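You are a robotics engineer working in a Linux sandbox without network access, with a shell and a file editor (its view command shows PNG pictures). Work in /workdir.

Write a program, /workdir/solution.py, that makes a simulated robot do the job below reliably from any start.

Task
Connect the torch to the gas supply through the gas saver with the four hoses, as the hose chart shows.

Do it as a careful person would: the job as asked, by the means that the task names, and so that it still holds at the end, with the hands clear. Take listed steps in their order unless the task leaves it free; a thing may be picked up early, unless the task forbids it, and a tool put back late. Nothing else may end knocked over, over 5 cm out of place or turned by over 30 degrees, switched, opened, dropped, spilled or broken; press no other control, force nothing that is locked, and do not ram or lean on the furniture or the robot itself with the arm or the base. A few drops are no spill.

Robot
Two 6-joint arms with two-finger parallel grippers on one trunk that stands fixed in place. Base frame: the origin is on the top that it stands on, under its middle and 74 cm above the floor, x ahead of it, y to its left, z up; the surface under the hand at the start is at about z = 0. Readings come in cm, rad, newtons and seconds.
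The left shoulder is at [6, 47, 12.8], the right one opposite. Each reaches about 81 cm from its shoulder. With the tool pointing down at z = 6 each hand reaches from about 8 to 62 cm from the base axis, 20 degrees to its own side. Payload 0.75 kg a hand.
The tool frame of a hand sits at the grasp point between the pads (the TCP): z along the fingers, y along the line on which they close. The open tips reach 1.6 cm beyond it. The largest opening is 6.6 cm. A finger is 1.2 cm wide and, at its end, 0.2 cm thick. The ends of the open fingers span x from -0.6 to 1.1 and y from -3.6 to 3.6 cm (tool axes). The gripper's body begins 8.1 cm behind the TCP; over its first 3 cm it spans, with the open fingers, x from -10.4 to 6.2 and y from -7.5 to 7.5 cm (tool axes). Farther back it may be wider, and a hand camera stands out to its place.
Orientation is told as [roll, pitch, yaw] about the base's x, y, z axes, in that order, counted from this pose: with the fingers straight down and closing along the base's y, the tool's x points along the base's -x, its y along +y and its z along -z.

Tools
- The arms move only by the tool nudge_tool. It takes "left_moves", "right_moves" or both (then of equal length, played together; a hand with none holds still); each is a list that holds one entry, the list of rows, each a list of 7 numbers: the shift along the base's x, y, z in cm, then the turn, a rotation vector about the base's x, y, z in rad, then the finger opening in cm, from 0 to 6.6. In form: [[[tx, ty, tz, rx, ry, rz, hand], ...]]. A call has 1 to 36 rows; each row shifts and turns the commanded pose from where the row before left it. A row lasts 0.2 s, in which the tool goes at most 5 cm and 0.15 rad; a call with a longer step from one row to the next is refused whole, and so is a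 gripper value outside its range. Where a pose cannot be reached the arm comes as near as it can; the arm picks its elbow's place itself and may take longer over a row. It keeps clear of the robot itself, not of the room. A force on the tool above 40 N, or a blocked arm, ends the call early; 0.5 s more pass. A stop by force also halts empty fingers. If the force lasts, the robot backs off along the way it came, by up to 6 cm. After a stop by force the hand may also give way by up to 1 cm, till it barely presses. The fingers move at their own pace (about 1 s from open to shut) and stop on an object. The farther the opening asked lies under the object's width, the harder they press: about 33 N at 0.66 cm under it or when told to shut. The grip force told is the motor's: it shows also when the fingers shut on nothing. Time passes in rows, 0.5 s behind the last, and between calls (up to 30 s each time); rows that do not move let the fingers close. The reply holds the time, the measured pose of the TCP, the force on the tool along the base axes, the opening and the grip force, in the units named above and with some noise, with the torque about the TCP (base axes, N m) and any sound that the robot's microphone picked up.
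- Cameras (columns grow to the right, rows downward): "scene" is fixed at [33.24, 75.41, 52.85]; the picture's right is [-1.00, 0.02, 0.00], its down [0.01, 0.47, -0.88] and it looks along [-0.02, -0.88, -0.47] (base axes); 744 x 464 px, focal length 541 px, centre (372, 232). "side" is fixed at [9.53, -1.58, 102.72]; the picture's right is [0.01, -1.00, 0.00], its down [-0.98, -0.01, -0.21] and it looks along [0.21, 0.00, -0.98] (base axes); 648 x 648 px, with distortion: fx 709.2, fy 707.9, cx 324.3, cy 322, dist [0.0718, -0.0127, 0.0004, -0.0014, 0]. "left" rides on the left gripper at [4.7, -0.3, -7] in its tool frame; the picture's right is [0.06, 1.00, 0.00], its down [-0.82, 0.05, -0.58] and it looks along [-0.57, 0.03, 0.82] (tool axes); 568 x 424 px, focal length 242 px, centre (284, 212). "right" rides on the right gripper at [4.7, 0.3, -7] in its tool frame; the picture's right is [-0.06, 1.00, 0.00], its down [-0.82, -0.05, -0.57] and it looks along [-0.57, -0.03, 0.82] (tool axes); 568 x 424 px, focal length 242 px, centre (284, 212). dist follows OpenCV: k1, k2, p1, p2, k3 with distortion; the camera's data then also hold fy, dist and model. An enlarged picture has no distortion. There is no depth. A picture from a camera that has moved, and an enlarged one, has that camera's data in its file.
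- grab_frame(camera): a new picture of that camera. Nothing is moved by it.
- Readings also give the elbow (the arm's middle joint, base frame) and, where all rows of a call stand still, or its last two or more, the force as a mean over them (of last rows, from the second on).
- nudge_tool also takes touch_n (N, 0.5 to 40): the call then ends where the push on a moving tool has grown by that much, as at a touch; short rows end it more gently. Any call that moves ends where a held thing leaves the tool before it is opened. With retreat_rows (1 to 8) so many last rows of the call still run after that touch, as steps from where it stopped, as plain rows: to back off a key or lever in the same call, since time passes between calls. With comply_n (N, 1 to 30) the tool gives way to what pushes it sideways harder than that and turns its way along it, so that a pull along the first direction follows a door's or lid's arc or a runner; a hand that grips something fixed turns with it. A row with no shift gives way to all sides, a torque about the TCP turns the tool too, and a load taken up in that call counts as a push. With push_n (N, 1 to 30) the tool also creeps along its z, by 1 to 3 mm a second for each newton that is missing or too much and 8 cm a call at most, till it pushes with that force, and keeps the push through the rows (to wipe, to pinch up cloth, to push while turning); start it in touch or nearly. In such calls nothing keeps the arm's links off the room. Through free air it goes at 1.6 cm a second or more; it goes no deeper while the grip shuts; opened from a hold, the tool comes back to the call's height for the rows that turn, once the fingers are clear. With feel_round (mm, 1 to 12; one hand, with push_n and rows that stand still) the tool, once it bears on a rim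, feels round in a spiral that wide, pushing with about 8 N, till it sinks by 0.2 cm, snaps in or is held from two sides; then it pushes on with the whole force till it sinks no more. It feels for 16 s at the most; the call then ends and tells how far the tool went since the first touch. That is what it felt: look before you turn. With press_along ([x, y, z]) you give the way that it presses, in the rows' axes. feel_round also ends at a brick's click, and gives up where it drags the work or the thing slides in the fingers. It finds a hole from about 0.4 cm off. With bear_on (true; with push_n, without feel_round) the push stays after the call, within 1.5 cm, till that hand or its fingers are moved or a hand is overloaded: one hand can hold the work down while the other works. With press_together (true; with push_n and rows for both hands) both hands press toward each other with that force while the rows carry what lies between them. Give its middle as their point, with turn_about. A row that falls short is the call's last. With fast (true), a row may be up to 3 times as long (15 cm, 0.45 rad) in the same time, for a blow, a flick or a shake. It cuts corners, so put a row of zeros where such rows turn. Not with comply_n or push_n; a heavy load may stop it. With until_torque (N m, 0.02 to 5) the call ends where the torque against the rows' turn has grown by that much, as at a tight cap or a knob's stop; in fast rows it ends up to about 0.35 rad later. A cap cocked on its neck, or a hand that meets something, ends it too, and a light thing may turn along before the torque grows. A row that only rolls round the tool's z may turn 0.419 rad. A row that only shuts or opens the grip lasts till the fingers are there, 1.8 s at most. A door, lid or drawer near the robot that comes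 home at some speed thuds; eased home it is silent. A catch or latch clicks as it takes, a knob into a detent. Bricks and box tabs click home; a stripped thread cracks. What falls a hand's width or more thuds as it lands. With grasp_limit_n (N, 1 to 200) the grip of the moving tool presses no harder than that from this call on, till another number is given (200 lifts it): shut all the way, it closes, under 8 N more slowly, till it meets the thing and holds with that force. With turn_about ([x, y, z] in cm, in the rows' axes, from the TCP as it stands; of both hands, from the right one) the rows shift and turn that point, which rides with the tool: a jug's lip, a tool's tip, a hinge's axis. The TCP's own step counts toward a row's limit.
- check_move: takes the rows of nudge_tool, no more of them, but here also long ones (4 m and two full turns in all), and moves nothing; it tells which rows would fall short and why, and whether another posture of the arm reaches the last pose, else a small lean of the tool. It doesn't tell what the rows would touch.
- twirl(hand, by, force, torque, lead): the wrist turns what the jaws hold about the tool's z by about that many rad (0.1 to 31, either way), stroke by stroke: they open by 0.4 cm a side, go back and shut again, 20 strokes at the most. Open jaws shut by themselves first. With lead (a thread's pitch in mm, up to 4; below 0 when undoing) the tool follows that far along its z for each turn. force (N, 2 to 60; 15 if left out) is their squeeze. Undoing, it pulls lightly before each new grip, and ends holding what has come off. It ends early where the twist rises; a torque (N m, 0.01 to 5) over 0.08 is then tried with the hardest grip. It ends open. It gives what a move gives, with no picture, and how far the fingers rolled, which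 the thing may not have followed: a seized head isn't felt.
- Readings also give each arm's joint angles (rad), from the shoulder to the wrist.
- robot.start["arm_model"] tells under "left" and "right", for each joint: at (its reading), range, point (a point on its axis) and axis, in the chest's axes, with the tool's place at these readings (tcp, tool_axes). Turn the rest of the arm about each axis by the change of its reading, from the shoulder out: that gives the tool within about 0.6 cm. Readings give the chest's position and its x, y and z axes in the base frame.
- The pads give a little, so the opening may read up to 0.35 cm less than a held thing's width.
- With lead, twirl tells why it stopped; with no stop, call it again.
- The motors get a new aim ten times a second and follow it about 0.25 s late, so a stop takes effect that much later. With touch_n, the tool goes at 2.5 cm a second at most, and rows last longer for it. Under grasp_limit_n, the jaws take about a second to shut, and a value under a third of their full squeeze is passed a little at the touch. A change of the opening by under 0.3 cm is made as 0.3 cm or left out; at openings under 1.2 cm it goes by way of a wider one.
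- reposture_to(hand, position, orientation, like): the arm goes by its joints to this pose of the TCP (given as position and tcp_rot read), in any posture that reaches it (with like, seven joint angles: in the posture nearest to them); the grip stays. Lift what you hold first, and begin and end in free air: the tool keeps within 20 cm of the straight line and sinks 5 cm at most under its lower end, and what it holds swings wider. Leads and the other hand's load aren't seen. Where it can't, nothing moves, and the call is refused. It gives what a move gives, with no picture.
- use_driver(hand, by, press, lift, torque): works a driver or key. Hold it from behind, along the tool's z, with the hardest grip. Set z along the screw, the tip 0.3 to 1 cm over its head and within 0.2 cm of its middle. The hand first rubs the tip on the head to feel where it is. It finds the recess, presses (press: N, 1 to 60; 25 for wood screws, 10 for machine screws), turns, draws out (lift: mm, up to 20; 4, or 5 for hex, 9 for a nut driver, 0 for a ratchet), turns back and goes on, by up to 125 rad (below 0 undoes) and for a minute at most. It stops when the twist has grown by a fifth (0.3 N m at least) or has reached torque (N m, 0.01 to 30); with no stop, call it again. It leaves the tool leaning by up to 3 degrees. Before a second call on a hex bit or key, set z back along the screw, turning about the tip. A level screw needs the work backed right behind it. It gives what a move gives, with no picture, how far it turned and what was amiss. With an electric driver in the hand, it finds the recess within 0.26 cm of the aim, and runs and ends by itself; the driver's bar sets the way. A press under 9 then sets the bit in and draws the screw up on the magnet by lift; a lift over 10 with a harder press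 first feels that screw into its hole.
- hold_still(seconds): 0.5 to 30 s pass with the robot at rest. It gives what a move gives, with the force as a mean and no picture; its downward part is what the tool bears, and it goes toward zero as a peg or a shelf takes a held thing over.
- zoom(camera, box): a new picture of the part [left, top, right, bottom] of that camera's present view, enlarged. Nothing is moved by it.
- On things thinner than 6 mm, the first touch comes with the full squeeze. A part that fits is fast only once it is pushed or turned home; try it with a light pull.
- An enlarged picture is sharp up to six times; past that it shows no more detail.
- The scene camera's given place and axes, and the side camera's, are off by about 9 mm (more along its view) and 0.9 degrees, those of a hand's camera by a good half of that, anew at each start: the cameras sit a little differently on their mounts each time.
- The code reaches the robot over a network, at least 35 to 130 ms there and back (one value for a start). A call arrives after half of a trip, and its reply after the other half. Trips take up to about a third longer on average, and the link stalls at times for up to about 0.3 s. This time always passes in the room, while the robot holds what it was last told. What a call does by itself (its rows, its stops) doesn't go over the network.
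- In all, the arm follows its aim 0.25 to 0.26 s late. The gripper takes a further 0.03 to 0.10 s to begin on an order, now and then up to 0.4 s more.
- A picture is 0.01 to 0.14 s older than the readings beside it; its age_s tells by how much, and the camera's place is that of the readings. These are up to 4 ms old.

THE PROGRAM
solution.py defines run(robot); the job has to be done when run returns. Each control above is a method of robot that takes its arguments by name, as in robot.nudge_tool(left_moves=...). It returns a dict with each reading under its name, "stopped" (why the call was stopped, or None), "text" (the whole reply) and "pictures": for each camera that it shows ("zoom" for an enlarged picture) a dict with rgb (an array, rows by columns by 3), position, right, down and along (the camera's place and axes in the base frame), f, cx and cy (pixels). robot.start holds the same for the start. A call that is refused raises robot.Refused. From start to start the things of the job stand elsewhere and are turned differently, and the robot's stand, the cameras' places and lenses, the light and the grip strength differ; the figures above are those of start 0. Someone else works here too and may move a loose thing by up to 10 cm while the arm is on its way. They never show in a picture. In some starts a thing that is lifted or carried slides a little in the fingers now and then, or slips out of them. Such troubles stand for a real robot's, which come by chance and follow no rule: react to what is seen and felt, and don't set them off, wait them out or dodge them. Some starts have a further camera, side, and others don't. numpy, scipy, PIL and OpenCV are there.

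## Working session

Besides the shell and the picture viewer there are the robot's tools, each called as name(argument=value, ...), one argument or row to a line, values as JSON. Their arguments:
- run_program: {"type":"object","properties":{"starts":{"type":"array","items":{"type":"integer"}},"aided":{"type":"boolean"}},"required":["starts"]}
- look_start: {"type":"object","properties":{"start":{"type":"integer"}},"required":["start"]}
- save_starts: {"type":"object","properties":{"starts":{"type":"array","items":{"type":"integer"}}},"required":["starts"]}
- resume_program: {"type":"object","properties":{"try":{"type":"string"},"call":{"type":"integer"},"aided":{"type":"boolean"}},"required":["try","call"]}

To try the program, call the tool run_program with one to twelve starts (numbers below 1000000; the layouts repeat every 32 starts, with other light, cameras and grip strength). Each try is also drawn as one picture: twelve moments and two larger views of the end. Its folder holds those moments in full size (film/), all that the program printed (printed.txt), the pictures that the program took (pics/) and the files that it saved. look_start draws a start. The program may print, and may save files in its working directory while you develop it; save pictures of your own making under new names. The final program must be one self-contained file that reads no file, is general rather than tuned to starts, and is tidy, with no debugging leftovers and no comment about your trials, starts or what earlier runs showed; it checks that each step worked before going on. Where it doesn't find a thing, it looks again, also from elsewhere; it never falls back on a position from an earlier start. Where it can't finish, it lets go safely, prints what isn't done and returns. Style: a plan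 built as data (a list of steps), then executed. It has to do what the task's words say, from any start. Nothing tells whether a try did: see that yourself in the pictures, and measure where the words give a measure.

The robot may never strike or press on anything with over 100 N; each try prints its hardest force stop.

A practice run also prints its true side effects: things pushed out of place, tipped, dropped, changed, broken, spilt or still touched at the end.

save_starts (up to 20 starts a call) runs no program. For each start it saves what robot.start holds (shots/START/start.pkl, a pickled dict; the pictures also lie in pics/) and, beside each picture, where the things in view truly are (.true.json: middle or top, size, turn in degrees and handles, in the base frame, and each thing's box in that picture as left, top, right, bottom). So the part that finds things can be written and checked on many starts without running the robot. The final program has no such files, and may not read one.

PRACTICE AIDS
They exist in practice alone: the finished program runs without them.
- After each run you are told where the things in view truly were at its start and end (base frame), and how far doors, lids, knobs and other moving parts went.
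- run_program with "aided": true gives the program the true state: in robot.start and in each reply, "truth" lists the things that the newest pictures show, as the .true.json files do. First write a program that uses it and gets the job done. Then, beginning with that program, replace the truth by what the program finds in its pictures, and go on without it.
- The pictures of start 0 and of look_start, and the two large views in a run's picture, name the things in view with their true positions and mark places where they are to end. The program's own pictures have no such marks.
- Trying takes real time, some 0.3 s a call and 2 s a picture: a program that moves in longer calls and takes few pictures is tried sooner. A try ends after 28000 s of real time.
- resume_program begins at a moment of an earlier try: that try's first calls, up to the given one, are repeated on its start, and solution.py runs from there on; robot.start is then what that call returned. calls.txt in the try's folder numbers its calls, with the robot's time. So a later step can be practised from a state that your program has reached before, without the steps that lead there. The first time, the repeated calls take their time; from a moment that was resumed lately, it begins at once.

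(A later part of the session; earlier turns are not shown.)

```bash
cd /workdir; ls; ls runs | tail -5; cat runs/017_start0/notes.txt | cut -c1-220 | head -150
```

```text
__pycache__
build.sh
pics
prog
runs
shots
solution.py
src
start0
tools
v
016_start30
016_start31
016_start5
016_start9
017_start0
[6] left fingers [ 0.18 -0.26  0.06] 1.0
[13] right fingers [ 0.51 -0.02 -0.  ] 1.0
[21]    socket fit 0.95
[26]    socket fit 0.9
[31]    socket fit 0.94
[36]    socket fit 0.97
[41]    socket fit 0.95
[46]    socket fit 0.95
[46] left the blue socket of the supply [43.53 30.35  4.34] [0.  0.2 1.9]
[46] left the red socket of the supply [43.65 24.41  4.34] [ 0.  -0.   1.8]
[46] left the red socket of the gas saver IN [43.75 10.04  4.32] [ 0.  -0.2  1.9]
[46] left the blue socket of the gas saver IN [43.83  4.04  4.29] [ 0.  -0.1  1.7]
[46] left the blue socket of the gas saver OUT [43.9  -6.03  4.18] [ 0.  -0.2  1.6]
[46] left the red socket of the gas saver OUT [ 44.03 -11.99   4.06] [ 0.  -0.1  1.8]
[46] askew [ 0.32 -1.89  1.34]
[55]    socket fit 0.88
[60]    socket fit 0.83
[65]    socket fit 0.88
[70]    socket fit 0.94
[75]    socket fit 0.91
[80]    socket fit 0.88
[80] right the blue socket of the torch [ 43.47 -32.14   4.43] [0.  1.4 2.3]
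[80] right the red socket of the torch [ 43.49 -27.12   4.5 ] [0.  1.4 2.4]
[80] right the red socket of the gas saver OUT [ 43.49 -12.61   4.69] [0.  1.1 1.9]
[80] right the blue socket of the gas saver OUT [43.47 -6.61  4.78] [0.  1.3 1.7]
[80] right the blue socket of the gas saver IN [43.44  3.31  4.88] [0.  1.2 1.3]
[80] right the red socket of the gas saver IN [43.28  9.46  4.76] [0.  0.8 2.6]
[80] askew [-1.44  1.59  0.53]
[96]    hose blue 1.2 [ 39. -32.  30.] [30. -9. 30.]
[96]    hose blue 1.4 [33.  2. 15.] [26. 28. 15.]
[96]    hose red 1.9 [39. 27.  0.] [40. 13.  0.]
[96]    hose red 2.5 [27. -3. 15.] [ 27. -17.  15.]
[96] >>> the red socket of the supply None None None
[96]    tug left 2 [35.36 27.26  0.75] [0.  0.  2.6] 0.3 [-3.9  -2.25  0.  ] 0.36
[101]       * 106.3 ["stopped in row 9 (left hand): the force on the tool changed by as much as was asked; the commanded pose now lies on the row's line, as far along as the tool got"]
[102]    hose grip 0.61 [35.25 26.78  1.68]
[121]    hose blue 0.9 [ 39. -32.  30.] [30. -9. 30.]
[121]    hose red 1.6 [40. 13. 15.] [35. 25.  5.]
[121]    hose blue 1.7 [33.  2. 15.] [26. 28. 15.]
[121]    hose red 2.6 [27. -3. 15.] [ 27. -17.  15.]
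[121] >>> the blue socket of the torch right 0.3 (np.float64(0.0), 4.0)
[123]    hover [ 38.92 -32.71   0.9 ] [-1.1  2.7 27.4] 0.99 moved [-0.23 -0.99  0.03]
[125]    down [ 39.08 -32.32   0.84] [-0.6  2.8 27.9] 0.98 [0.99 0.39 4.  ]
[127]    down [ 39.18 -32.24   0.87] [-0.5  2.8 27.9] 0.98 [0.61 0.19 2.26]
[128]    at [0.3  0.03 0.98] [ 0.2 -0.1  2.2]
[133]    see tip [-3.24  0.01  0.47] ang [0.5 0.1] met 0.6 0.99 S [ 43.51 -32.14   4.42] [-0.   1.4  2.3] held [ 0.34 -0.02  0.95] o 1.86 F [-0.2 -0.2  1.3]
[135]    see tip [-2.67 -0.01 -0.32] ang [ 0.1 -0.2] met 0.61 0.98 S [ 43.55 -32.15   4.44] [-0.   1.8  2.2] held [ 0.34 -0.02  0.96] o 1.86 F [-2.8 -1.7  0.5]
[137]    see tip [-2.04  0.19  0.04] ang [0.  0.5] met 0.63 0.98 S [ 43.5  -32.17   4.47] [-0.   1.8  2.3] held [ 0.34 -0.02  0.96] o 1.86 F [-2.9 -1.8 -1.1]
[138]       up [-0.42 -0.06 -0.17]
[139]       up [-0.33  0.11  0.02]
[140]       up [-0.3  -0.04 -0.  ]
[141]    see tip [-0.26  0.02 -0.  ] ang [-0.2  0.4] met 0.65 0.94 S [ 43.47 -32.24   4.53] [-0.   1.8  2.3] held [ 0.32 -0.02  0.99] o 1.86 F [-3.1 -2.2 -1. ]
[142]       * 172.5 ['the right tool went since the first touch: [0.61, 0.0, -0.01]', 'stopped in row 3 (right hand): it sank and bears again, or is held from two sides; the commanded pose is now the measured one']
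[143]    see tip [ 0.79  0.   -0.  ] ang [-0.2  0.5] met 0.63 0.91 S [ 43.59 -32.28   4.52] [-0.   1.8  2.3] held [ 0.32 -0.02  0.98] o 1.86 F [-7.38 -1.96  1.32]
[144]       press 2 tip [ 0.75  0.   -0.03] ang [0.1 0.3] F [ 0.98 -0.92 -1.75] o 1.86 False
[145]    see tip [0.76 0.   0.  ] ang [0.1 0.3] met 0.64 0.92 S [ 43.55 -32.29   4.53] [-0.   1.8  2.3] held [ 0.32 -0.02  0.98] o 1.86 F [ 0.98 -0.92 -1.75]
[146]       press 6 tip [ 0.73 -0.01  0.  ] ang [ 0.3 -0.3] F [-8.27 -2.31 -4.23] o 1.86 False
[147]       press 10 tip [ 0.83 -0.01 -0.02] ang [0.1 0.1] F [-11.04  -2.25  -1.06] o 1.86 False
[148]    see tip [0.82 0.   0.01] ang [ 0.1 -0.1] met 0.59 0.92 S [ 43.6  -32.28   4.52] [-0.   1.8  2.3] held [ 0.32 -0.02  0.98] o 1.86 F [-11.04  -2.25  -1.06]
[149]       press 14 tip [ 0.88 -0.02 -0.04] ang [-0.   0.1] F [-16.55  -2.7   -0.6 ] o 1.86 False
[150]       press 18 tip [ 0.91 -0.01 -0.03] ang [0.2 0.1] F [-19.6   -3.61  -3.22] o 1.86 False
[151]    see tip [0.98 0.   0.  ] ang [0.2 0.1] met 0.63 0.86 S [ 43.52 -32.3    4.53] [-0.   1.8  2.3] held [ 0.33 -0.02  0.98] o 1.86 F [-19.6   -3.61  -3.22]
[152]       press 22 tip [ 1.05 -0.02 -0.03] ang [0.1 0.1] F [-22.23  -2.83  -2.15] o 1.86 False
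[153]       * 185.8 ['heard: snap']
[153]       press 25 tip [ 1.44 -0.02  0.09] ang [0.2 0.6] F [-24.89  -1.1   -1.1 ] o 1.86 True
[154]       press 0 tip [ 1.44 -0.04  0.07] ang [-0.3 -0.2] F [ 2.15  0.19 -0.75] o 1.86 True
[155]    see tip [1.34 0.   0.01] ang [-0.2 -1.9] met 0.51 0.85 S [ 43.59 -32.31   4.53] [-0.   1.8  2.3] held [ 0.34 -0.02  0.98] o 1.86 F [ 2.15  0.19 -0.75]
[155] RESULT the blue socket of the torch True [1.34 0.   0.01]
[172]    hose blue 1.2 [30. -9. 15.] torch
[172]    hose blue 1.5 [33.  2. 15.] [26. 28. 15.]
[172]    hose red 1.9 [41. 13. 15.] [35. 25.  4.]
[172]    hose red 2.8 [27. -3. 15.] [ 27. -17.  15.]
[172] >>> the blue socket of the gas saver OUT right 0.3 (np.float64(0.0), 4.0)
[174]    hover [29.84 -8.87  1.18] [ 0.1  1.2 13.9] 1.0 moved [-0.09 -0.3   0.31]
[176]    down [29.88 -8.78  1.19] [ 0.3  1.3 14.4] 0.99 [ 1.42 -0.33  4.09]
[178]    down [29.89 -8.73  1.18] [ 0.3  1.4 14.5] 0.95 [ 0.65 -0.02  2.2 ]
[180]    at [0.32 0.04 0.86] [-0.6 -0.4  1.9]
[185]    see tip [-3.08  0.13  0.31] ang [0.2 0.1] met 0.66 0.98 S [43.46 -6.62  4.72] [0.  1.3 1.7] held [ 0.36 -0.02  0.87] o 1.86 F [-0.4  0.7  1. ]
[187]    see tip [-2.38 -0.13 -0.34] ang [-0.1  0.2] met 0.69 0.98 S [43.51 -6.63  4.74] [0.  1.2 1.9] held [ 0.36 -0.02  0.87] o 1.86 F [-2.5 -4.3  0.3]
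[189]    see tip [-2.11  0.   -0.05] ang [ 0.4 -0.2] met 0.67 0.96 S [43.51 -6.66  4.73] [0.  1.1 1.6] held [ 0.36 -0.02  0.87] o 1.86 F [-3.3 -4.1 -1. ]
[190]       up [-0.42 -0.01  0.04]
[191]       up [-0.28  0.   -0.02]
[192]    see tip [-0.25  0.07 -0.03] ang [-0.2  0.4] met 0.73 0.95 S [43.49 -6.73  4.76] [0.  1.1 1.6] held [ 0.33 -0.02  0.9 ] o 1.86 F [-3.4 -4.9 -0.7]
[193]       up [-0.39  0.05 -0.07]
[194]       up [-0.27 -0.04  0.01]
[195]       up [-0.31 -0.03  0.06]
[196]    see tip [-0.33 -0.03  0.11] ang [0.1 0.1] met 0.71 0.95 S [43.5  -6.72  4.78] [0.  1.1 1.6] held [ 0.33 -0.02  0.9 ] o 1.86 F [-3.7 -3.5 -0.9]
[197]       up [-0.39  0.04 -0.12]
[198]       up [-0.37 -0.14 -0.23]
[199]       up [-0.38  0.    0.05]
[200]    see tip [-0.38  0.02  0.1 ] ang [ 0.1 -0.1] met 0.71 0.96 S [43.49 -6.72  4.77] [0.  1.1 1.6] held [ 0.33 -0.02  0.9 ] o 1.86 F [-2.6 -3.5 -0.6]
[201]       up [-0.27 -0.02  0.13]
[202]       up [-0.3   0.05 -0.05]
[203]       up [-0.4   0.07 -0.  ]
[204]    see tip [-0.4   0.09  0.05] ang [ 0.1 -0.1] met 0.72 0.96 S [43.5  -6.71  4.76] [0.  1.1 1.6] held [ 0.33 -0.02  0.9 ] o 1.86 F [-4.  -3.7  0.1]
[205]       up [-0.33 -0.12 -0.01]
[206]       up [-0.44  0.1  -0.04]
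[207]       up [-0.25 -0.09  0.04]
[208]    see tip [-0.25 -0.06  0.08] ang [-0.2 -0. ] met 0.75 0.95 S [43.5  -6.73  4.78] [0.  1.1 1.6] held [ 0.33 -0.02  0.9 ] o 1.86 F [-2.6 -5.8 -0.7]
[209]       up [-0.3   0.06 -0.03]
[210]       up [-0.41 -0.02 -0.01]
[211]    see tip [-0.4  -0.01  0.05] ang [-0.2 -0. ] met 0.71 0.96 S [43.49 -6.72  4.76] [0.  1.1 1.6] held [ 0.34 -0.02  0.9 ] o 1.86 F [-3.1 -4.5 -0.6]
[212]       * 279.8 ['the right tool went since the first touch: [0.78, -0.03, 0.01]', 'stopped in row 3 (right hand): it sank and bears again, or is held from two sides; the commanded pose is now the measured one']
[213]    see tip [0.71 0.   0.03] ang [-0.2 -0.4] met 0.64 0.89 S [43.61 -6.79  4.75] [0.  1.1 1.6] held [ 0.35 -0.02  0.9 ] o 1.86 F [-7.65 -5.58  0.1 ]
[214]       press 2 tip [ 0.69  0.   -0.01] ang [-0.3 -0.2] F [2.39 2.1  1.27] o 1.86 False
[215]    see tip [ 0.78 -0.   -0.01] ang [-0.2 -0.1] met 0.68 0.91 S [43.52 -6.78  4.76] [0.  1.1 1.6] held [ 0.34 -0.02  0.9 ] o 1.86 F [2.39 2.1  1.27]
[216]       press 6 tip [ 0.87  0.01 -0.05] ang [0.1 0.3] F [-7.78 -3.78 -2.19] o 1.86 False
[217]       press 10 tip [ 0.96  0.01 -0.08] ang [0.4 0.3] F [-12.21  -6.34  -2.36] o 1.86 False
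[218]    see tip [ 0.93  0.01 -0.  ] ang [0.3 0.7] met 0.61 0.89 S [43.54 -6.78  4.78] [0.  1.1 1.6] held [ 0.35 -0.02  0.9 ] o 1.86 F [-12.21  -6.34  -2.36]
[219]       press 14 tip [ 1.01 -0.01 -0.03] ang [0.6 0.5] F [-20.07  -9.29  -2.77] o 1.86 False
[220]       press 18 tip [ 1.03 -0.02 -0.05] ang [0.1 0.2] F [-21.91  -6.1    0.09] o 1.86 False
[221]    see tip [ 0.99 -0.    0.01] ang [ 0.1 -0.2] met 0.6 0.88 S [43.57 -6.78  4.73] [0.  1.1 1.6] held [ 0.35 -0.02  0.89] o 1.86 F [-21.91  -6.1    0.09]
[222]       * 295.2 ['heard: snap']
[222]       press 22 tip [ 1.4  -0.05 -0.02] ang [-0.2  0. ] F [-21.48  -2.24  -0.56] o 1.86 True
[223]       press 0 tip [ 1.39 -0.09 -0.09] ang [-0.5 -0.4] F [5.07 8.05 6.38] o 1.86 True
[224]    see tip [ 1.39 -0.    0.02] ang [0.1 0.8] met 0.56 0.91 S [43.59 -6.81  4.76] [0.  1.1 1.6] held [ 0.35 -0.02  0.89] o 1.86 F [5.07 8.05 6.38]
[224] RESULT the blue socket of the gas saver OUT True [ 1.39 -0.    0.02]
[241]    hose red 1.7 [40. 13. 15.] [35. 25.  3.]
[241]    hose blue 1.7 [33.  2. 15.] [26. 28. 15.]
[241]    hose blue 2.1 torch gas saver OUT
[241]    hose red 2.4 [ 27. -17.  15.] [27. -3. 15.]
[241] >>> the blue socket of the supply left 0.3 (np.float64(-0.0), 4.0)
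[243]    hover [25.59 27.55  0.62] [ 0.8 -0.6 16.6] 0.93 moved [-0.11 -0.05 -0.25]
[245]    down [25.64 27.62  0.71] [ 0.9 -0.8 17. ] 1.0 [1.18 0.24 3.85]
[247]    down [25.64 27.64  0.74] [ 0.9 -0.9 17. ] 0.95 [ 0.51 -0.03  2.17]
[248]    at [0.44 0.03 1.04] [-0.1 -0.8  1.9]
[253]    see tip [-3.05 -0.24  0.24] ang [ 0.3 -0.3] met 0.64 1.0 S [43.47 30.19  4.4 ] [0.  0.2 1.9] held [0.42 0.   0.97] o 1.86 F [0.1 0.1 1.6]
[255]    see tip [-2.49  0.2  -0.4 ] ang [-0.1 -0.5] met 0.62 0.98 S [43.48 30.16  4.39] [0.  0.1 2. ] held [0.42 0.   0.97] o 1.86 F [-2.8  1.3 -1. ]
[257]    see tip [-2.23 -0.02  0.04] ang [-0.2  0.1] met 0.65 1.0 S [43.48 30.18  4.38] [0.  0.1 2.2] held [0.42 0.   0.98] o 1.86 F [-2.5  2.2 -1.4]
[258]       up [-0.3  -0.03 -0.01]
[259]       up [-0.41 -0.08  0.02]
[260]       up [-0.3   0.02 -0.02]
[261]    see tip [-0.27  0.11 -0.03] ang [-0.1  0.2] met 0.67 0.92 S [43.48 30.09  4.35] [0.  0.1 2.2] held [0.4 0.  1. ] o 1.86 F [-3.3  1.9 -0.8]
[262]       up [-0.39  0.05 -0.02]
[263]       up [-0.29  0.02  0.06]
[264]       up [-0.4  -0.03 -0.03]
[265]    see tip [-0.39 -0.01 -0.05] ang [0.  0.3] met 0.65 0.95 S [43.48 30.07  4.38] [0.  0.1 2.2] held [0.4 0.  1. ] o 1.86 F [-3.4  0.9 -0.3]
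[266]       up [-0.35  0.15 -0.02]
[267]       up [-0.35 -0.03  0.04]
[268]       up [-0.35 -0.07  0.01]
[269]    see tip [-0.34 -0.07  0.01] ang [ 0.2 -0.1] met 0.67 0.98 S [43.44 30.09  4.37] [0.  0.1 2.2] held [0.4 0.  1. ] o 1.86 F [-3.5  1.8 -1.2]
[270]       up [-0.22 -0.02 -0.01]
[271]    see tip [-0.23 -0.01 -0.01] ang [ 0.1 -0.2] met 0.67 0.96 S [43.47 30.07  4.37] [0.  0.1 2.2] held [0.4 0.  1. ] o 1.86 F [-2.7  1.8 -0.7]
[272]       * 377.7 ['the left tool went since the first touch: [0.68, 0.03, 0.0]', 'stopped in row 3 (left hand): it sank and bears again, or is held from two sides; the commanded pose is now the measured one']
[273]    see tip [ 0.84 -0.01  0.01] ang [ 0.  -0.3] met 0.58 0.91 S [43.5  30.01  4.36] [0.  0.1 2.2] held [0.4 0.  1. ] o 1.86 F [-7.93  2.29  2.5 ]
[274]       press 2 tip [ 0.84 -0.01 -0.  ] ang [ 0.1 -0.2] F [ 1.52 -0.03 -0.41] o 1.86 False
[275]    see tip [ 0.85 -0.01  0.01] ang [ 0.1 -0.3] met 0.62 0.96 S [43.49 30.01  4.36] [0.  0.1 2.2] held [0.41 0.   1.  ] o 1.86 F [ 1.52 -0.03 -0.41]
[276]       press 6 tip [ 0.88 -0.03 -0.02] ang [ 0.  -0.1] F [-8.01  1.41 -0.61] o 1.86 False
[277]       press 10 tip [ 0.99 -0.04 -0.01] ang [-0.2  0.3] F [-12.16   0.85  -0.62] o 1.86 False
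[278]    see tip [ 0.96 -0.01  0.01] ang [-0.1  0.4] met 0.58 0.94 S [43.48 29.98  4.36] [0.  0.1 2.2] held [0.41 0.   1.  ] o 1.86 F [-12.16   0.85  -0.62]
```

```bash
cd /workdir; cat prog/0_base.py prog/1_find.py
```

```text
"""Connects the torch to the gas supply through the gas saver with the four hoses.

The hand cameras find the sockets and the plugs and follow each hose from end to end. Each plug is taken by its
hexagon, brought before its socket by sight, felt into the bore and pushed till it clicks. Lengths are in cm.
"""
import itertools
from dataclasses import dataclass, field
from functools import cached_property, partial

import cv2
import numpy as np
from scipy.ndimage import gaussian_filter1d
from scipy.optimize import least_squares
from scipy.spatial.transform import Rotation

X, Y, Z = np.eye(3)

# The pairs of sockets from left to right, and which of them the hose chart joins, like colour to like.
PORTS = ('supply', 'gas saver IN', 'gas saver OUT', 'torch')
CHART = (('supply', 'gas saver IN'), ('gas saver OUT', 'torch'))
COLOURS = ('red', 'blue')

# A plug's frame lies in the middle of its coloured hexagon, a socket's in its face; x runs the way the plug goes in.
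HEX_R, BODY_END, NUT_END, TIP_END, FERRULE_R, FERRULE_END, HOSE_R = 1.0, 1.05, 1.95, 3.35, 0.56, -2.25, 0.45
BORE_R, RING_R, BARREL_R, COLLAR_R, COLLAR_FRONT, COLLAR_BACK = 0.445, 0.513, 1.02, 1.145, 0.36, 1.15
PLUG_HEIGHT, SOCKET_HEIGHT, SUPPLY_HEIGHT = 0.87, 4.5, 15.5
HOME_DEPTH, LATCHED_DEPTH = 1.35, 1.2
HOSE_LENGTH = {'red': 28.7, 'blue': 46.3}

# How red, green and blue change from a part to what lies beside it.
TINT = {'red': np.array([0.63, -1.0, 0.37]), 'blue': np.array([-0.7, 0.0, 0.7])}
BRASS, LIGHT, ANY = np.array([0.5, 0.5, -1.0]), np.ones(3) / 3, np.zeros(3)

TOOL_DOWN = np.diag([-1.0, 1.0, -1.0])
PINCH = np.array([0.35, 0.0, 1.0])
TILT, WRIST_BACK, ARM_REACH, TRUNK_ROOM, TRAVEL_HEIGHT = 0.3, 20.0, 59.5, 20.5, 12.0


class Setback(Exception):
    """A step did not work out and has to be begun anew."""


# ---------------------------------------------------------------- geometry

def norm(v):
    return np.linalg.norm(v, axis=-1)


def unit(v):
    return v / np.maximum(norm(v)[..., None], 1e-9)


def turn(vector):
    return Rotation.from_rotvec(vector).as_matrix()


def turn_of(R):
    return Rotation.from_matrix(R).as_rotvec()


def swing(a, b):
    """The shortest turn that takes the direction a to the direction b."""
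    across = np.cross(a, b)
    return turn(unit(across) * np.arctan2(norm(across), a @ b))


def tool(heading, tilt, roll=0.0):
    """The tool's axes with the fingers tilted forward along a heading and rolled about it."""
    return turn(Z * heading) @ turn(X * roll) @ turn(-Y * tilt) @ TOOL_DOWN


def grid(xs, ys, zs):
    return np.stack(np.meshgrid(xs, ys, zs), -1).reshape(-1, 3).astype(float)


class Pose:
    def __init__(self, p=(0, 0, 0), R=np.eye(3)):
        self.p, self.R = np.array(p, float), np.array(R, float)

    def __matmul__(self, other):
        return Pose(self.p + self.R @ other.p, self.R @ other.R)

    def inverse(self):
        return Pose(-self.p @ self.R, self.R.T)

    def out(self, points):
        return self.p + points @ self.R.T

    def local(self, points):
        return (points - self.p) @ self.R

    def shifted(self, step):
        return Pose(self.p + step, self.R)

    def turned(self, R, about):
        return Pose(about + R @ (self.p - about), R @ self.R)

    def drawn_back(self, length):
        return self.shifted(-length * self.R[:, 2])

    def level(self):
        return Pose(self.p, turn(Z * self.heading))

    @property
    def axis(self):
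        return self.R[:, 0]

    @property
    def heading(self):
        return np.arctan2(self.R[1, 0], self.R[0, 0])


# ---------------------------------------------------------------- pictures

def eye_of(picture):
    axes = np.array([picture['right'], picture['down'], picture['along']]).T
    return Pose(picture['position'], Rotation.from_matrix(axes).as_matrix())


class View:
    def __init__(self, picture, eye, balance):
        self.rgb = (np.asarray(picture['rgb']) * balance).astype(np.float32)
        self.eye, self.f, self.centre = eye, picture['f'], np.array([picture['cx'], picture['cy']])

    @cached_property
    def paints(self):
        """How red, blue and brassy each pixel is, from 0 to 1, and how light."""
        r, g, b = np.moveaxis(cv2.GaussianBlur(self.rgb, (0, 0), 0.6), 2, 0)
        red = np.clip(((r - np.maximum(g, b)) / (r + 20) - 0.25) / 0.15, 0, 1)
        blue = np.clip(((b - np.maximum(r, g)) / (b + 20) - 0.12) / 0.12, 0, 1)
        brass = np.clip(((np.minimum(r, g) - b) / (g + 20) - 0.1) / 0.12, 0, 1) * (1 - red)
        glare = np.clip((g - 190) / 30, 0, 0.7)
        return {'red': red, 'blue': blue, 'brass': np.maximum(brass, glare), 'light': (r + g + b) / 3}

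    def project(self, points):
        q = self.eye.local(points)
        return self.centre + self.f * q[..., :2] / np.maximum(q[..., 2:], 0.1)

    def ray(self, uv):
        return self.eye.R @ np.append((uv - self.centre) / self.f, 1)

    def depth(self, point):
        return self.eye.local(point)[2]

    def at_height(self, point, height):
        """The point at that height that lies in the same line of sight."""
        return self.eye.p + (point - self.eye.p) * (height - self.eye.p[2]) / (point[2] - self.eye.p[2])

    def shows(self, uv, margin=2):
        return ((uv > margin) & (uv < np.array(self.rgb.shape[1::-1]) - margin)).all(-1)

    def sample(self, uv, image):
        flat = (uv - 0.5).astype(np.float32).reshape(-1, 1, 2)
        parts = [cv2.remap(image, part, None, cv2.INTER_LINEAR, borderMode=cv2.BORDER_REPLICATE)
                 for part in np.array_split(flat, 1 + len(flat) // 30000)]
        return np.concatenate(parts).reshape(uv.shape[:-1] + image.shape[2:])

    def paint(self, name, points):
        uv = self.project(points)
        return self.sample(uv, self.paints[name]) * self.shows(uv, 0)


# ---------------------------------------------------------------- finding things by their colours

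def arc(x, radius, angles):
    return np.stack([x + 0 * angles, radius * np.sin(angles), radius * np.cos(angles)], 1)


def plug_likeness(mean, colour):
    along = [-0.6, 0, 0.6]
    body = np.minimum(*[mean(colour, grid(along, y, 0)) for y in (-0.7, 0.7)]) * mean(colour, grid(along, [-0.3, 0.3], 0.6))
    nut = mean('brass', grid([1.35, 1.7], [-0.6, 0, 0.6], 0.7))
    nipple = mean('brass', grid([2.7, 3.0], [-0.1, 0.1], 0.2))
    beside = mean(colour, grid(along, [-1.5, 1.5], 0))
    ferrule = mean(colour, grid([-1.6, -1.9], [-0.3, 0.3], 0.4))
    hose = mean(colour, grid([-2.9, -3.4, -3.9], [-0.2, 0, 0.2], 0))
    return body * np.sqrt(nut) * (1 - 0.4 * beside) * (1 - 0.4 * ferrule) * (0.3 + 0.55 * hose + 0.15 * nipple)


def socket_likeness(mean, colour):
    around = np.arange(12) * np.pi / 6
    collar = mean(colour, arc(0.75, COLLAR_R, np.linspace(-1.1, 1.1, 7)))
    face = arc(0, 0.75, around)
    bore = 1 - mean('light', arc(0, 0.2, around[::3])) / (mean('light', face) + 1)
    return collar * mean('brass', face) * np.clip(bore / 0.35, 0, 1)


def hose_likeness(mean, colour):
    along = np.linspace(-1, 1, 5)
    return mean(colour, grid(along, [-0.3, 0, 0.3], 0)) * (1 - mean(colour, grid(along, [-0.65, 0.65], 0)))


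def search(view, likeness, colour, middle, reach, headings, least, coloured=0 * X):
    """The places round middle, at its height, where the picture is like the thing, as (likeness, pose), best first."""
    places = middle + grid(*[np.arange(-r, r + 0.01, 0.2) for r in reach], 0)
    places = places[view.paint(colour, places + coloured) > 0.6] if len(places) else places
    if not len(places):
        return []

    def mean(heading, name, points):
        return view.paint(name, places[:, None] + points @ turn(Z * heading).T).mean(1)

    scores, found = np.array([likeness(partial(mean, heading), colour) for heading in headings]), []
    while scores.max() > least:
        near = norm(places - places[scores.max(0).argmax()]) < 1.8
        weight = np.maximum(scores - 0.85 * scores.max(), 0) * near
        heading = np.angle(weight.sum(1) @ np.exp(1j * np.array(headings)))
        found.append((scores.max(), Pose(weight.sum(0) @ places / weight.sum(), turn(Z * heading))))
        scores[:, near] = 0
    return found


def search_near(view, likeness, colour, pose, reach, least):
    """The thing that lies nearest to where it was expected, turned about the same way."""
    found = search(view, likeness, colour, pose.p, (reach, reach), pose.heading + np.linspace(-0.6, 0.6, 9), least)
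    if not found:
        raise Setback(f'the {colour} hose is not where it was seen')
    return min(found, key=lambda hit: norm(hit[1].p - pose.p) - 2 * hit[0])[1]


def search_sockets(view, colour, middle, reach):
    return search(view, socket_likeness, colour, middle, reach, [0.0], 0.3, np.array([0.75, 0, COLLAR_R]))


def follow_hose(views, colour, start, ends):
    """Follows a hose back from the plug at start. Gives the best way to each of the ends that it meets: (cost, path)."""
    step, bends, length = 0.7, np.linspace(-0.36, 0.36, 9), HOSE_LENGTH[colour]
    paths, heading, cost = start.out(FERRULE_END * X)[None, None], np.array([start.heading + np.pi]), np.zeros(1)
    best = {}
    for count in range(1, int(1.3 * length / step)):
        parent = np.repeat(np.arange(len(cost)), len(bends))
        bend = np.tile(bends, len(cost))
        heading = heading[parent] + bend
        way = np.stack([np.cos(heading), np.sin(heading), 0 * heading], 1)
        at = paths[parent, -1] + step * way
        at[:, 2] = HOSE_R
        own, other = (np.max([view.paint(name, at) for view in views], 0) for name in sorted(COLOURS, key=colour.__ne__))
        cost = cost[parent] + 1 - np.maximum(own, 0.75 * other) + 5 * bend ** 2
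        order = np.argsort(cost)
        cells = np.round(np.c_[at[:, :2] / 0.3, heading / 0.2])[order] @ [1e6, 1e3, 1]
        kept = order[np.sort(np.unique(cells, return_index=True)[1])[:500]]
        paths = np.concatenate([paths[parent[kept]], at[kept, None]], 1)
        heading, way, cost = heading[kept], way[kept], cost[kept]
        for k, end in enumerate(ends):
            miss = norm((paths[:, -1] - end.out(FERRULE_END * X))[:, :2])
            total = cost + 3 * miss + 3 * (1 - way @ end.axis) + (11 * (count * step / length - 1)) ** 2 + 99 * (miss > 2)
            if total.min() < best.get(k, (25,))[0]:
                best[k] = (total.min(), paths[total.argmin()])
    return best
```

```bash
cd /workdir; cat prog/2_fit.py prog/3_hand.py
```

```text
# ---------------------------------------------------------------- measuring things by their edges

def edge(points, tangents, outward, feature):
    return np.stack(np.broadcast_arrays(points, tangents, outward, feature), 1).astype(float)


def line(a, b, count, outward, feature):
    return edge(a + np.linspace(0.12, 0.88, count)[:, None] * (b - a), unit(b - a), outward, feature)


def behind_rod(points, eye, start, end, radius):
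    sight = points[:, None] + np.arange(0.05, 6, 0.1)[:, None] * unit(eye - points)[:, None]
    return ((sight[..., 0] > start) & (sight[..., 0] < end) & (np.hypot(sight[..., 1], sight[..., 2]) < radius)).any(1)


def plug_edges(eye, colour):
    angle = np.arange(7) * np.pi / 3
    corner = HEX_R * np.stack([0 * angle, np.cos(angle), np.sin(angle)], 1)
    normal = unit(corner[:-1] + corner[1:])
    seen = normal @ eye > HEX_R * 0.866 + 0.05
    from_behind = eye[0] < -BODY_END
    tint, rear, front, nut = TINT[colour], -BODY_END * X, BODY_END * X, NUT_END * X
    edges = []
    for k in range(6):
        a, b = corner[k], corner[k + 1]
        if seen[k]:
            edges += [line(a + front, b + front, 8, X, tint), line(a + nut, b + nut, 6, X, BRASS),
                      line(a + rear, b + rear, 8, -X, ANY if from_behind else tint)]
        elif from_behind:
            edges.append(line(a + rear, b + rear, 8, normal[k], tint))
        if seen[k] != seen[k - 1]:
            edges += [line(a + rear, a + front, 12, a, tint), line(a + front, a + nut, 4, a, BRASS)]
        elif seen[k]:
            edges.append(line(a + rear, a + front, 6, a, ANY))
    edges = np.concatenate(edges)
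    return edges[~behind_rod(edges[:, 0], eye, -9, -BODY_END, FERRULE_R + 0.1)]


def socket_edges(eye, colour):
    angle = np.arange(48) * np.pi / 24
    out = np.stack([0 * angle, np.cos(angle), np.sin(angle)], 1)
    along = np.cross(X, out)
    facing, aside, tint = out @ eye - COLLAR_R, norm(eye[1:]), TINT[colour]
    edges = [edge(out * BORE_R, along, out, -LIGHT)[::2], edge(out * RING_R, along, out, -BRASS),
             edge(out * BARREL_R + COLLAR_FRONT * X, along, out, -tint)[facing > 0.1 * aside],
             edge(out * COLLAR_R + COLLAR_BACK * X, along, out, tint)[facing > 0],
             edge(out * COLLAR_R + COLLAR_FRONT * X, along, out, tint)[(facing < 0) & (facing > -0.08 * abs(eye[0]))]]
    if aside > 1.5 * COLLAR_R:
        for sign in (-1, 1):
            limb = turn(X * (np.arctan2(eye[2], eye[1]) + sign * np.arccos(COLLAR_R / aside))) @ Y * COLLAR_R
            edges.append(line(limb + COLLAR_FRONT * X, limb + COLLAR_BACK * X, 6, limb, tint))
    return np.concatenate(edges)


def finger_edges(opening):
    edges = []
    for side in (-1, 1):
        inner = side * opening / 2
        heel, toe = np.array([0.88, inner, 1.6]), np.array([-0.167, inner, 1.6])
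        edges += [line(heel, toe, 14, -side * Y, -LIGHT),
                  line(heel, np.array([1.115, inner + side, 0.0]), 14, X, -LIGHT),
                  line(toe, np.array([-0.693, inner, -1.5]), 14, -side * Y, -LIGHT)]
    return np.concatenate(edges)


def outline(view, pose, edges):
    points, tangents, outward, _ = edges.transpose(1, 0, 2)
    uv = view.project(pose.out(points))
    along = unit(view.project(pose.out(points + 0.01 * tangents)) - uv)
    across = np.stack([-along[:, 1], along[:, 0]], 1)
    flip = ((view.project(pose.out(points + 0.01 * outward)) - uv) * across).sum(1) < 0
    return uv, along, np.where(flip[:, None], -across, across)


def slide(view, pose, model, reach, depth_reach):
    """The shift of a model, within reach, at which its outline lies best on the picture's contrasts."""
    edges = model(pose.local(view.eye.p))
    edges = edges[edges[:, 3].any(1)]
    uv, _, across = outline(view, pose, edges)
    middle = pose.out(edges[:, 0].mean(0))
    depth, centre = view.depth(middle), view.project(middle)
    step = max(1.5, 0.06 * view.f / depth)
    image = cv2.GaussianBlur(view.rgb, (0, 0), step / 2)
    span = np.arange(-1, 1.001, step * depth / (reach * view.f)) * reach * view.f / depth
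    shifts = np.stack(np.meshgrid(span, span), -1).reshape(-1, 1, 2)
    size = np.abs(uv - centre).max()
    layers = int(depth_reach / depth * size / step + 0.5)
    best = (-np.inf, pose)
    for farther in np.arange(-layers, layers + 1) * depth_reach / max(layers, 1):
        at = centre + (uv - centre) * depth / (depth + farther) + shifts
        contrast = ((view.sample(at - step * across, image) - view.sample(at + step * across, image)) * edges[:, 3]).sum(2)
        score = np.tanh(contrast / 25).mean(1)
        k = score.argmax()
        if score[k] > best[0]:
            best = (score[k], pose.shifted(view.eye.p + view.ray(centre + shifts[k, 0]) * (depth + farther) - middle))
    return best[1]


def find_edges(view, pose, edges, reach):
    uv, along, across = outline(view, pose, edges)
    s = np.arange(-reach - 3, reach + 3.01, 0.5)
    across_edge = uv[:, None] + s[:, None] * across[:, None]
    profile = sum(view.sample(across_edge + k * along[:, None], view.rgb) for k in (-1, 0, 1)) / 3
    slope = 2 * gaussian_filter1d(profile, max(1.6, reach / 5), axis=1, order=1)
    feature = edges[:, 3]
    free = ~feature.any(1)
    strength = np.where(free[:, None], norm(slope) / 1.7, -(slope * feature[:, None]).sum(2))
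    i = np.arange(len(edges))
    k = 4 + np.argmax((strength * np.exp(-0.5 * (s / reach) ** 2))[:, 4:-4], 1)
    for _ in range(2):
        k += np.where(strength[i, k + 1] > strength[i, k], 1, np.where(strength[i, k - 1] > strength[i, k], -1, 0))
    a, b, c = strength[i, k - 1], strength[i, k], strength[i, k + 1]
    offset = s[k] + 0.25 * np.clip((a - c) / np.minimum(a - 2 * b + c, -1e-6), -2, 2)
    weight = np.clip((b * max(1, reach / 8) - 1.5) / 4, 0, 1)
    weight *= view.shows(uv) & (np.abs(offset) < reach + 0.5) & (~free | (reach < 5))
    return uv + offset[:, None] * across, across, weight


def fit(view, pose, model, reaches, stiffness, prior=None):
    """Lay a model's edges on the picture's. Gives the pose and the share of edges that were met."""
    prior, hold = prior or pose, np.square(stiffness) + 1e-3
    for reach in reaches:
        edges = model(pose.local(view.eye.p))
        if len(edges) < 12:
            return pose, 0.0
        found, across, weight = find_edges(view, pose, edges, reach)

        def miss(at):
            return ((view.project(at.out(edges[:, 0])) - found) * across).sum(1)

        for k in range(5):
            r = miss(pose)
            J = np.stack([miss(pose @ Pose(d[:3], turn(d[3:]))) - r for d in np.eye(6) * 1e-4], 1) / 1e-4
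            scale = max(0.5, reach / (2 + 1.5 * k))
            w = weight / (1 + (r / scale) ** 2) ** 2 / (2 * scale) ** 2
            away = np.r_[(pose.p - prior.p) @ pose.R, turn_of(prior.R.T @ pose.R)]
            d = -np.linalg.solve(J.T @ (J * w[:, None]) + np.diag(hold), J.T @ (w * r) + hold * away)
            pose = pose @ Pose(d[:3], turn(d[3:]))
    met = (weight > 0.3) & (np.abs(miss(pose)) < 1.3)
    return pose, float(met[edges[:, 3].any(1)].mean())


def fit_plug(view, pose, colour, reach):
    """Measures a plug that lies within reach of pose, however it is rolled."""
    model, fits = partial(plug_edges, colour=colour), []
    for roll in (0, np.pi / 6, np.pi / 12, -np.pi / 12):
        seed = slide(view, pose @ Pose(R=turn(X * roll)), model, reach, 0.6)
        fits.append(fit(view, seed, model, (12, 8, 5, 3, 3), (0, 0, 0, 3, 5, 3)))
        if fits[-1][1] > 0.8:
            break
    return max(fits, key=lambda result: result[1])


def open_to_view(edges, eye, plug, hand, opening):
    """The edges that neither a plug nor the fingers hide; all in one frame."""
    points, from_plug = plug.local(edges[:, 0]), plug.local(eye)
    hidden = behind_rod(points, from_plug, -BODY_END, NUT_END + 0.05, HEX_R + 0.05)
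    hidden |= behind_rod(points, from_plug, 0, TIP_END + 0.05, BORE_R + 0.03)
    points, from_hand = hand.local(edges[:, 0]), hand.local(eye)
    finger_front = np.array([1, 0, -0.17])
    share = (-0.44 - from_hand @ finger_front) / ((points - from_hand) @ finger_front)
    passing = from_hand + share[:, None] * (points - from_hand)
    hidden |= (np.abs(passing[:, 1]) > opening / 2 - 0.03) & (passing[:, 2] < 1.7)
    return edges[~hidden]


# ---------------------------------------------------------------- a hand

class Arm:
    STIFFNESS = np.array([82.0, 220.0, 258.0, 46.0, 148.0, 11.0])

    def __init__(self, model, chest):
        self.used = [k for k, (low, high) in enumerate(model['range']) if high > low]
        self.at = np.array(model['at'])[self.used]
        self.points = chest.out(np.array(model['point'])[self.used])
        self.axes = unit(np.array(model['axis'])[self.used] @ chest.R.T)
        self.shoulder = self.points[1]

    def jacobian(self, joints, point):
        """How each joint shifts and turns a point of the hand."""
        moved, columns = Pose(), []
        for on_axis, axis, angle in zip(self.points, self.axes, np.array(joints)[self.used] - self.at):
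            columns.append(np.r_[np.cross(moved.R @ axis, point - moved.out(on_axis)), moved.R @ axis])
            moved = moved @ Pose().turned(turn(axis * angle), on_axis)
        return np.transpose(columns)


class Hand:
    OPEN = 6.6

    def __init__(self, robot, name):
        start = robot.start
        self.robot, self.name, self.side = robot, name, {'left': 1, 'right': -1}[name]
        self.arm = Arm(start['arm_model'][name], Pose(start['chest position'], np.transpose(start['chest axes'])))
        self.read(start)
        self.aim, self.grip = self.reading, self.OPEN
        self.mount = self.reading.inverse() @ eye_of(start['pictures'][name])
        self.askew, self.lens, self.balance = Pose(), self.mount, np.ones(3)

    def read(self, reply):
        own = {key.split('_', 1)[1]: value for key, value in reply.items() if key.startswith(self.name + '_')}
        self.reading = Pose(own['position'], Rotation.from_euler('xyz', own['tcp_rot']).as_matrix() @ TOOL_DOWN)
        self.force = np.array(own.get('mean force', own['contact_force']))
        self.opening, self.joints = own['opening'], own['joint angles']
        self.clicked = any(sound in line for line in reply['text'].split('\n') if line.startswith('heard')
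                           for sound in ('snap', 'click'))

    @property
    def pose(self):
        return self.reading @ self.askew

    @property
    def aimed(self):
        return self.aim @ self.askew

    def room(self, pose):
        """How far the wrist stays from the end of its reach and from the trunk."""
        wrist = (pose @ self.askew.inverse()).drawn_back(WRIST_BACK).p
        return min(ARM_REACH - norm(wrist - self.arm.shoulder), norm(wrist[:2]) - TRUNK_ROOM)

    def look(self, point=None, width=None):
        """The whole picture, or an enlarged part of that width round a point."""
        if point is None:
            picture = self.robot.grab_frame(camera=self.name)['pictures'][self.name]
        else:
            whole = self.robot.start['pictures'][self.name]
            size, q = np.array(whole['rgb'].shape[1::-1]), (self.pose @ self.lens).local(point)
            box = size * np.clip(width * whole['f'] / max(q[2], 1) / size[0], 1 / 6, 1)
            corner = np.clip([whole['cx'], whole['cy']] + whole['f'] * q[:2] / max(q[2], 1) - box / 2, 0, size - box)
            picture = self.robot.zoom(camera=self.name, box=[*map(float, corner), *map(float, corner + box)])['pictures']['zoom']
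        self.reading = eye_of(picture) @ self.mount.inverse()
        return View(picture, self.pose @ self.lens, self.balance)

    def play(self, rows, **options):
        """Runs rows. Tells whether they all ran as given; where not, the aim is taken from the reading."""
        for first in range(0, len(rows), 36):
            part = [[*map(float, row), self.grip] for row in rows[first:first + 36]]
            reply = self.robot.nudge_tool(**{self.name + '_moves': [part]}, **options)
            self.read(reply)
            trace_call(self, part, options, reply)  #dbg
            if reply['stopped'] or 'out of reach' in reply['text'] or 'push_n' in options:
                self.aim = self.reading
                return False
        return True

    def move(self, *goals, grip=None, pace=3.0, rest=1, **options):
        self.grip, rows = self.grip if grip is None else grip, []
        for goal in goals:
            goal = goal @ self.askew.inverse()
            step = np.r_[goal.p - self.aim.p, turn_of(goal.R @ self.aim.R.T)]
            count = int(max(norm(step[:3]) / pace, norm(step[3:]) / 0.12)) + 1
            rows += [step / count] * count
            self.aim = goal
        return self.play(rows + [np.zeros(6)] * rest, **options)

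    def go(self, *goals, **how):
        """Moves through free air and checks that the hand got there."""
        if not self.move(*goals, **how) and not self.move(goals[-1], **how) and norm(self.pose.p - goals[-1].p) > 2.5:
            raise Setback(f'the {self.name} hand did not get to its place')

    def travel(self, goal, grip):
        """Goes over everything on the table to a goal, and straight down to it."""
        up, over = (pose.shifted(max(0, TRAVEL_HEIGHT - pose.p[2]) * Z) for pose in (self.aimed, goal))
        if up.p[2] > self.aimed.p[2] + 0.5:
            self.move(up, rest=0)
        self.go(over, goal, grip=grip)

    def set_grip(self, grip):
        self.move(grip=grip, rest=6)

    def with_lag(self, goal):
        """The aim that brings the hand to a goal if it trails its aim as it does now."""
        return Pose(goal.p + self.aim.p - self.reading.p, self.aim.R @ self.reading.R.T @ goal.R)

    def run_up(self, aim, way):
        """Comes to an aim along a way, each joint turning as it will further on, so that friction acts alike each time."""
        J = self.arm.jacobian(self.joints, self.reading.p)
        rates = np.linalg.lstsq(J, np.r_[way, 0, 0, 0], rcond=None)[0]
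        slack = -J @ (np.sign(rates) * np.maximum(0.025 - 1.5 * np.abs(rates), 0))
        far = Pose(aim.p + slack[:3] - (1.5 + max(0, slack[:3] @ way)) * way, turn(slack[3:]) @ aim.R)
        self.go(far, far, aim.shifted(-0.8 * way), aim.shifted(-0.4 * way), aim, pace=1.5)

    def yield_to(self, force, point):
        """The shift and turn of the aim that add a force at a point of the hand and leave the hand where it is."""
        torques = self.arm.jacobian(self.joints, point)[:3].T @ force / 100
        return self.arm.jacobian(self.joints, self.reading.p) @ (torques / self.arm.STIFFNESS)

    def lookout(self, tilt, out=14.0, height=52.0):
        R = tool(0, tilt)
        return Pose(np.array([17.0, out * self.side, height]) + WRIST_BACK * R[:, 2], R)

    def park(self):
        self.travel(self.lookout(0.2, out=32.0), self.OPEN)

    def learn_camera(self):
        """Takes the camera's white from the grey table, and its place on the hand from the fingertips."""
        best = (self.pose, 0.0)
        for tilt in (0.0, 0.22, 0.44):
            self.travel(self.lookout(tilt), self.OPEN)
            view = self.look()
            if tilt == 0:
                self.balance = self.balance * 130 / np.median(view.rgb[:140].reshape(-1, 3), 0)

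            def model(_):
                return finger_edges(self.opening)

            fingers, met = fit(view, slide(view, self.pose, model, 1.5, 1.5), model, (5, 3, 3), (1, 1, 1, 150, 150, 100))
            best = max(best, (self.pose.inverse() @ fingers, met), key=lambda result: result[1])
        if best[1] < 0.65:
            raise Setback(f'the {self.name} camera does not show the fingertips')
        self.lens = self.lens.shifted(-best[0].p)
        note(self.name, 'fingers', best[0].p, best[1])
```

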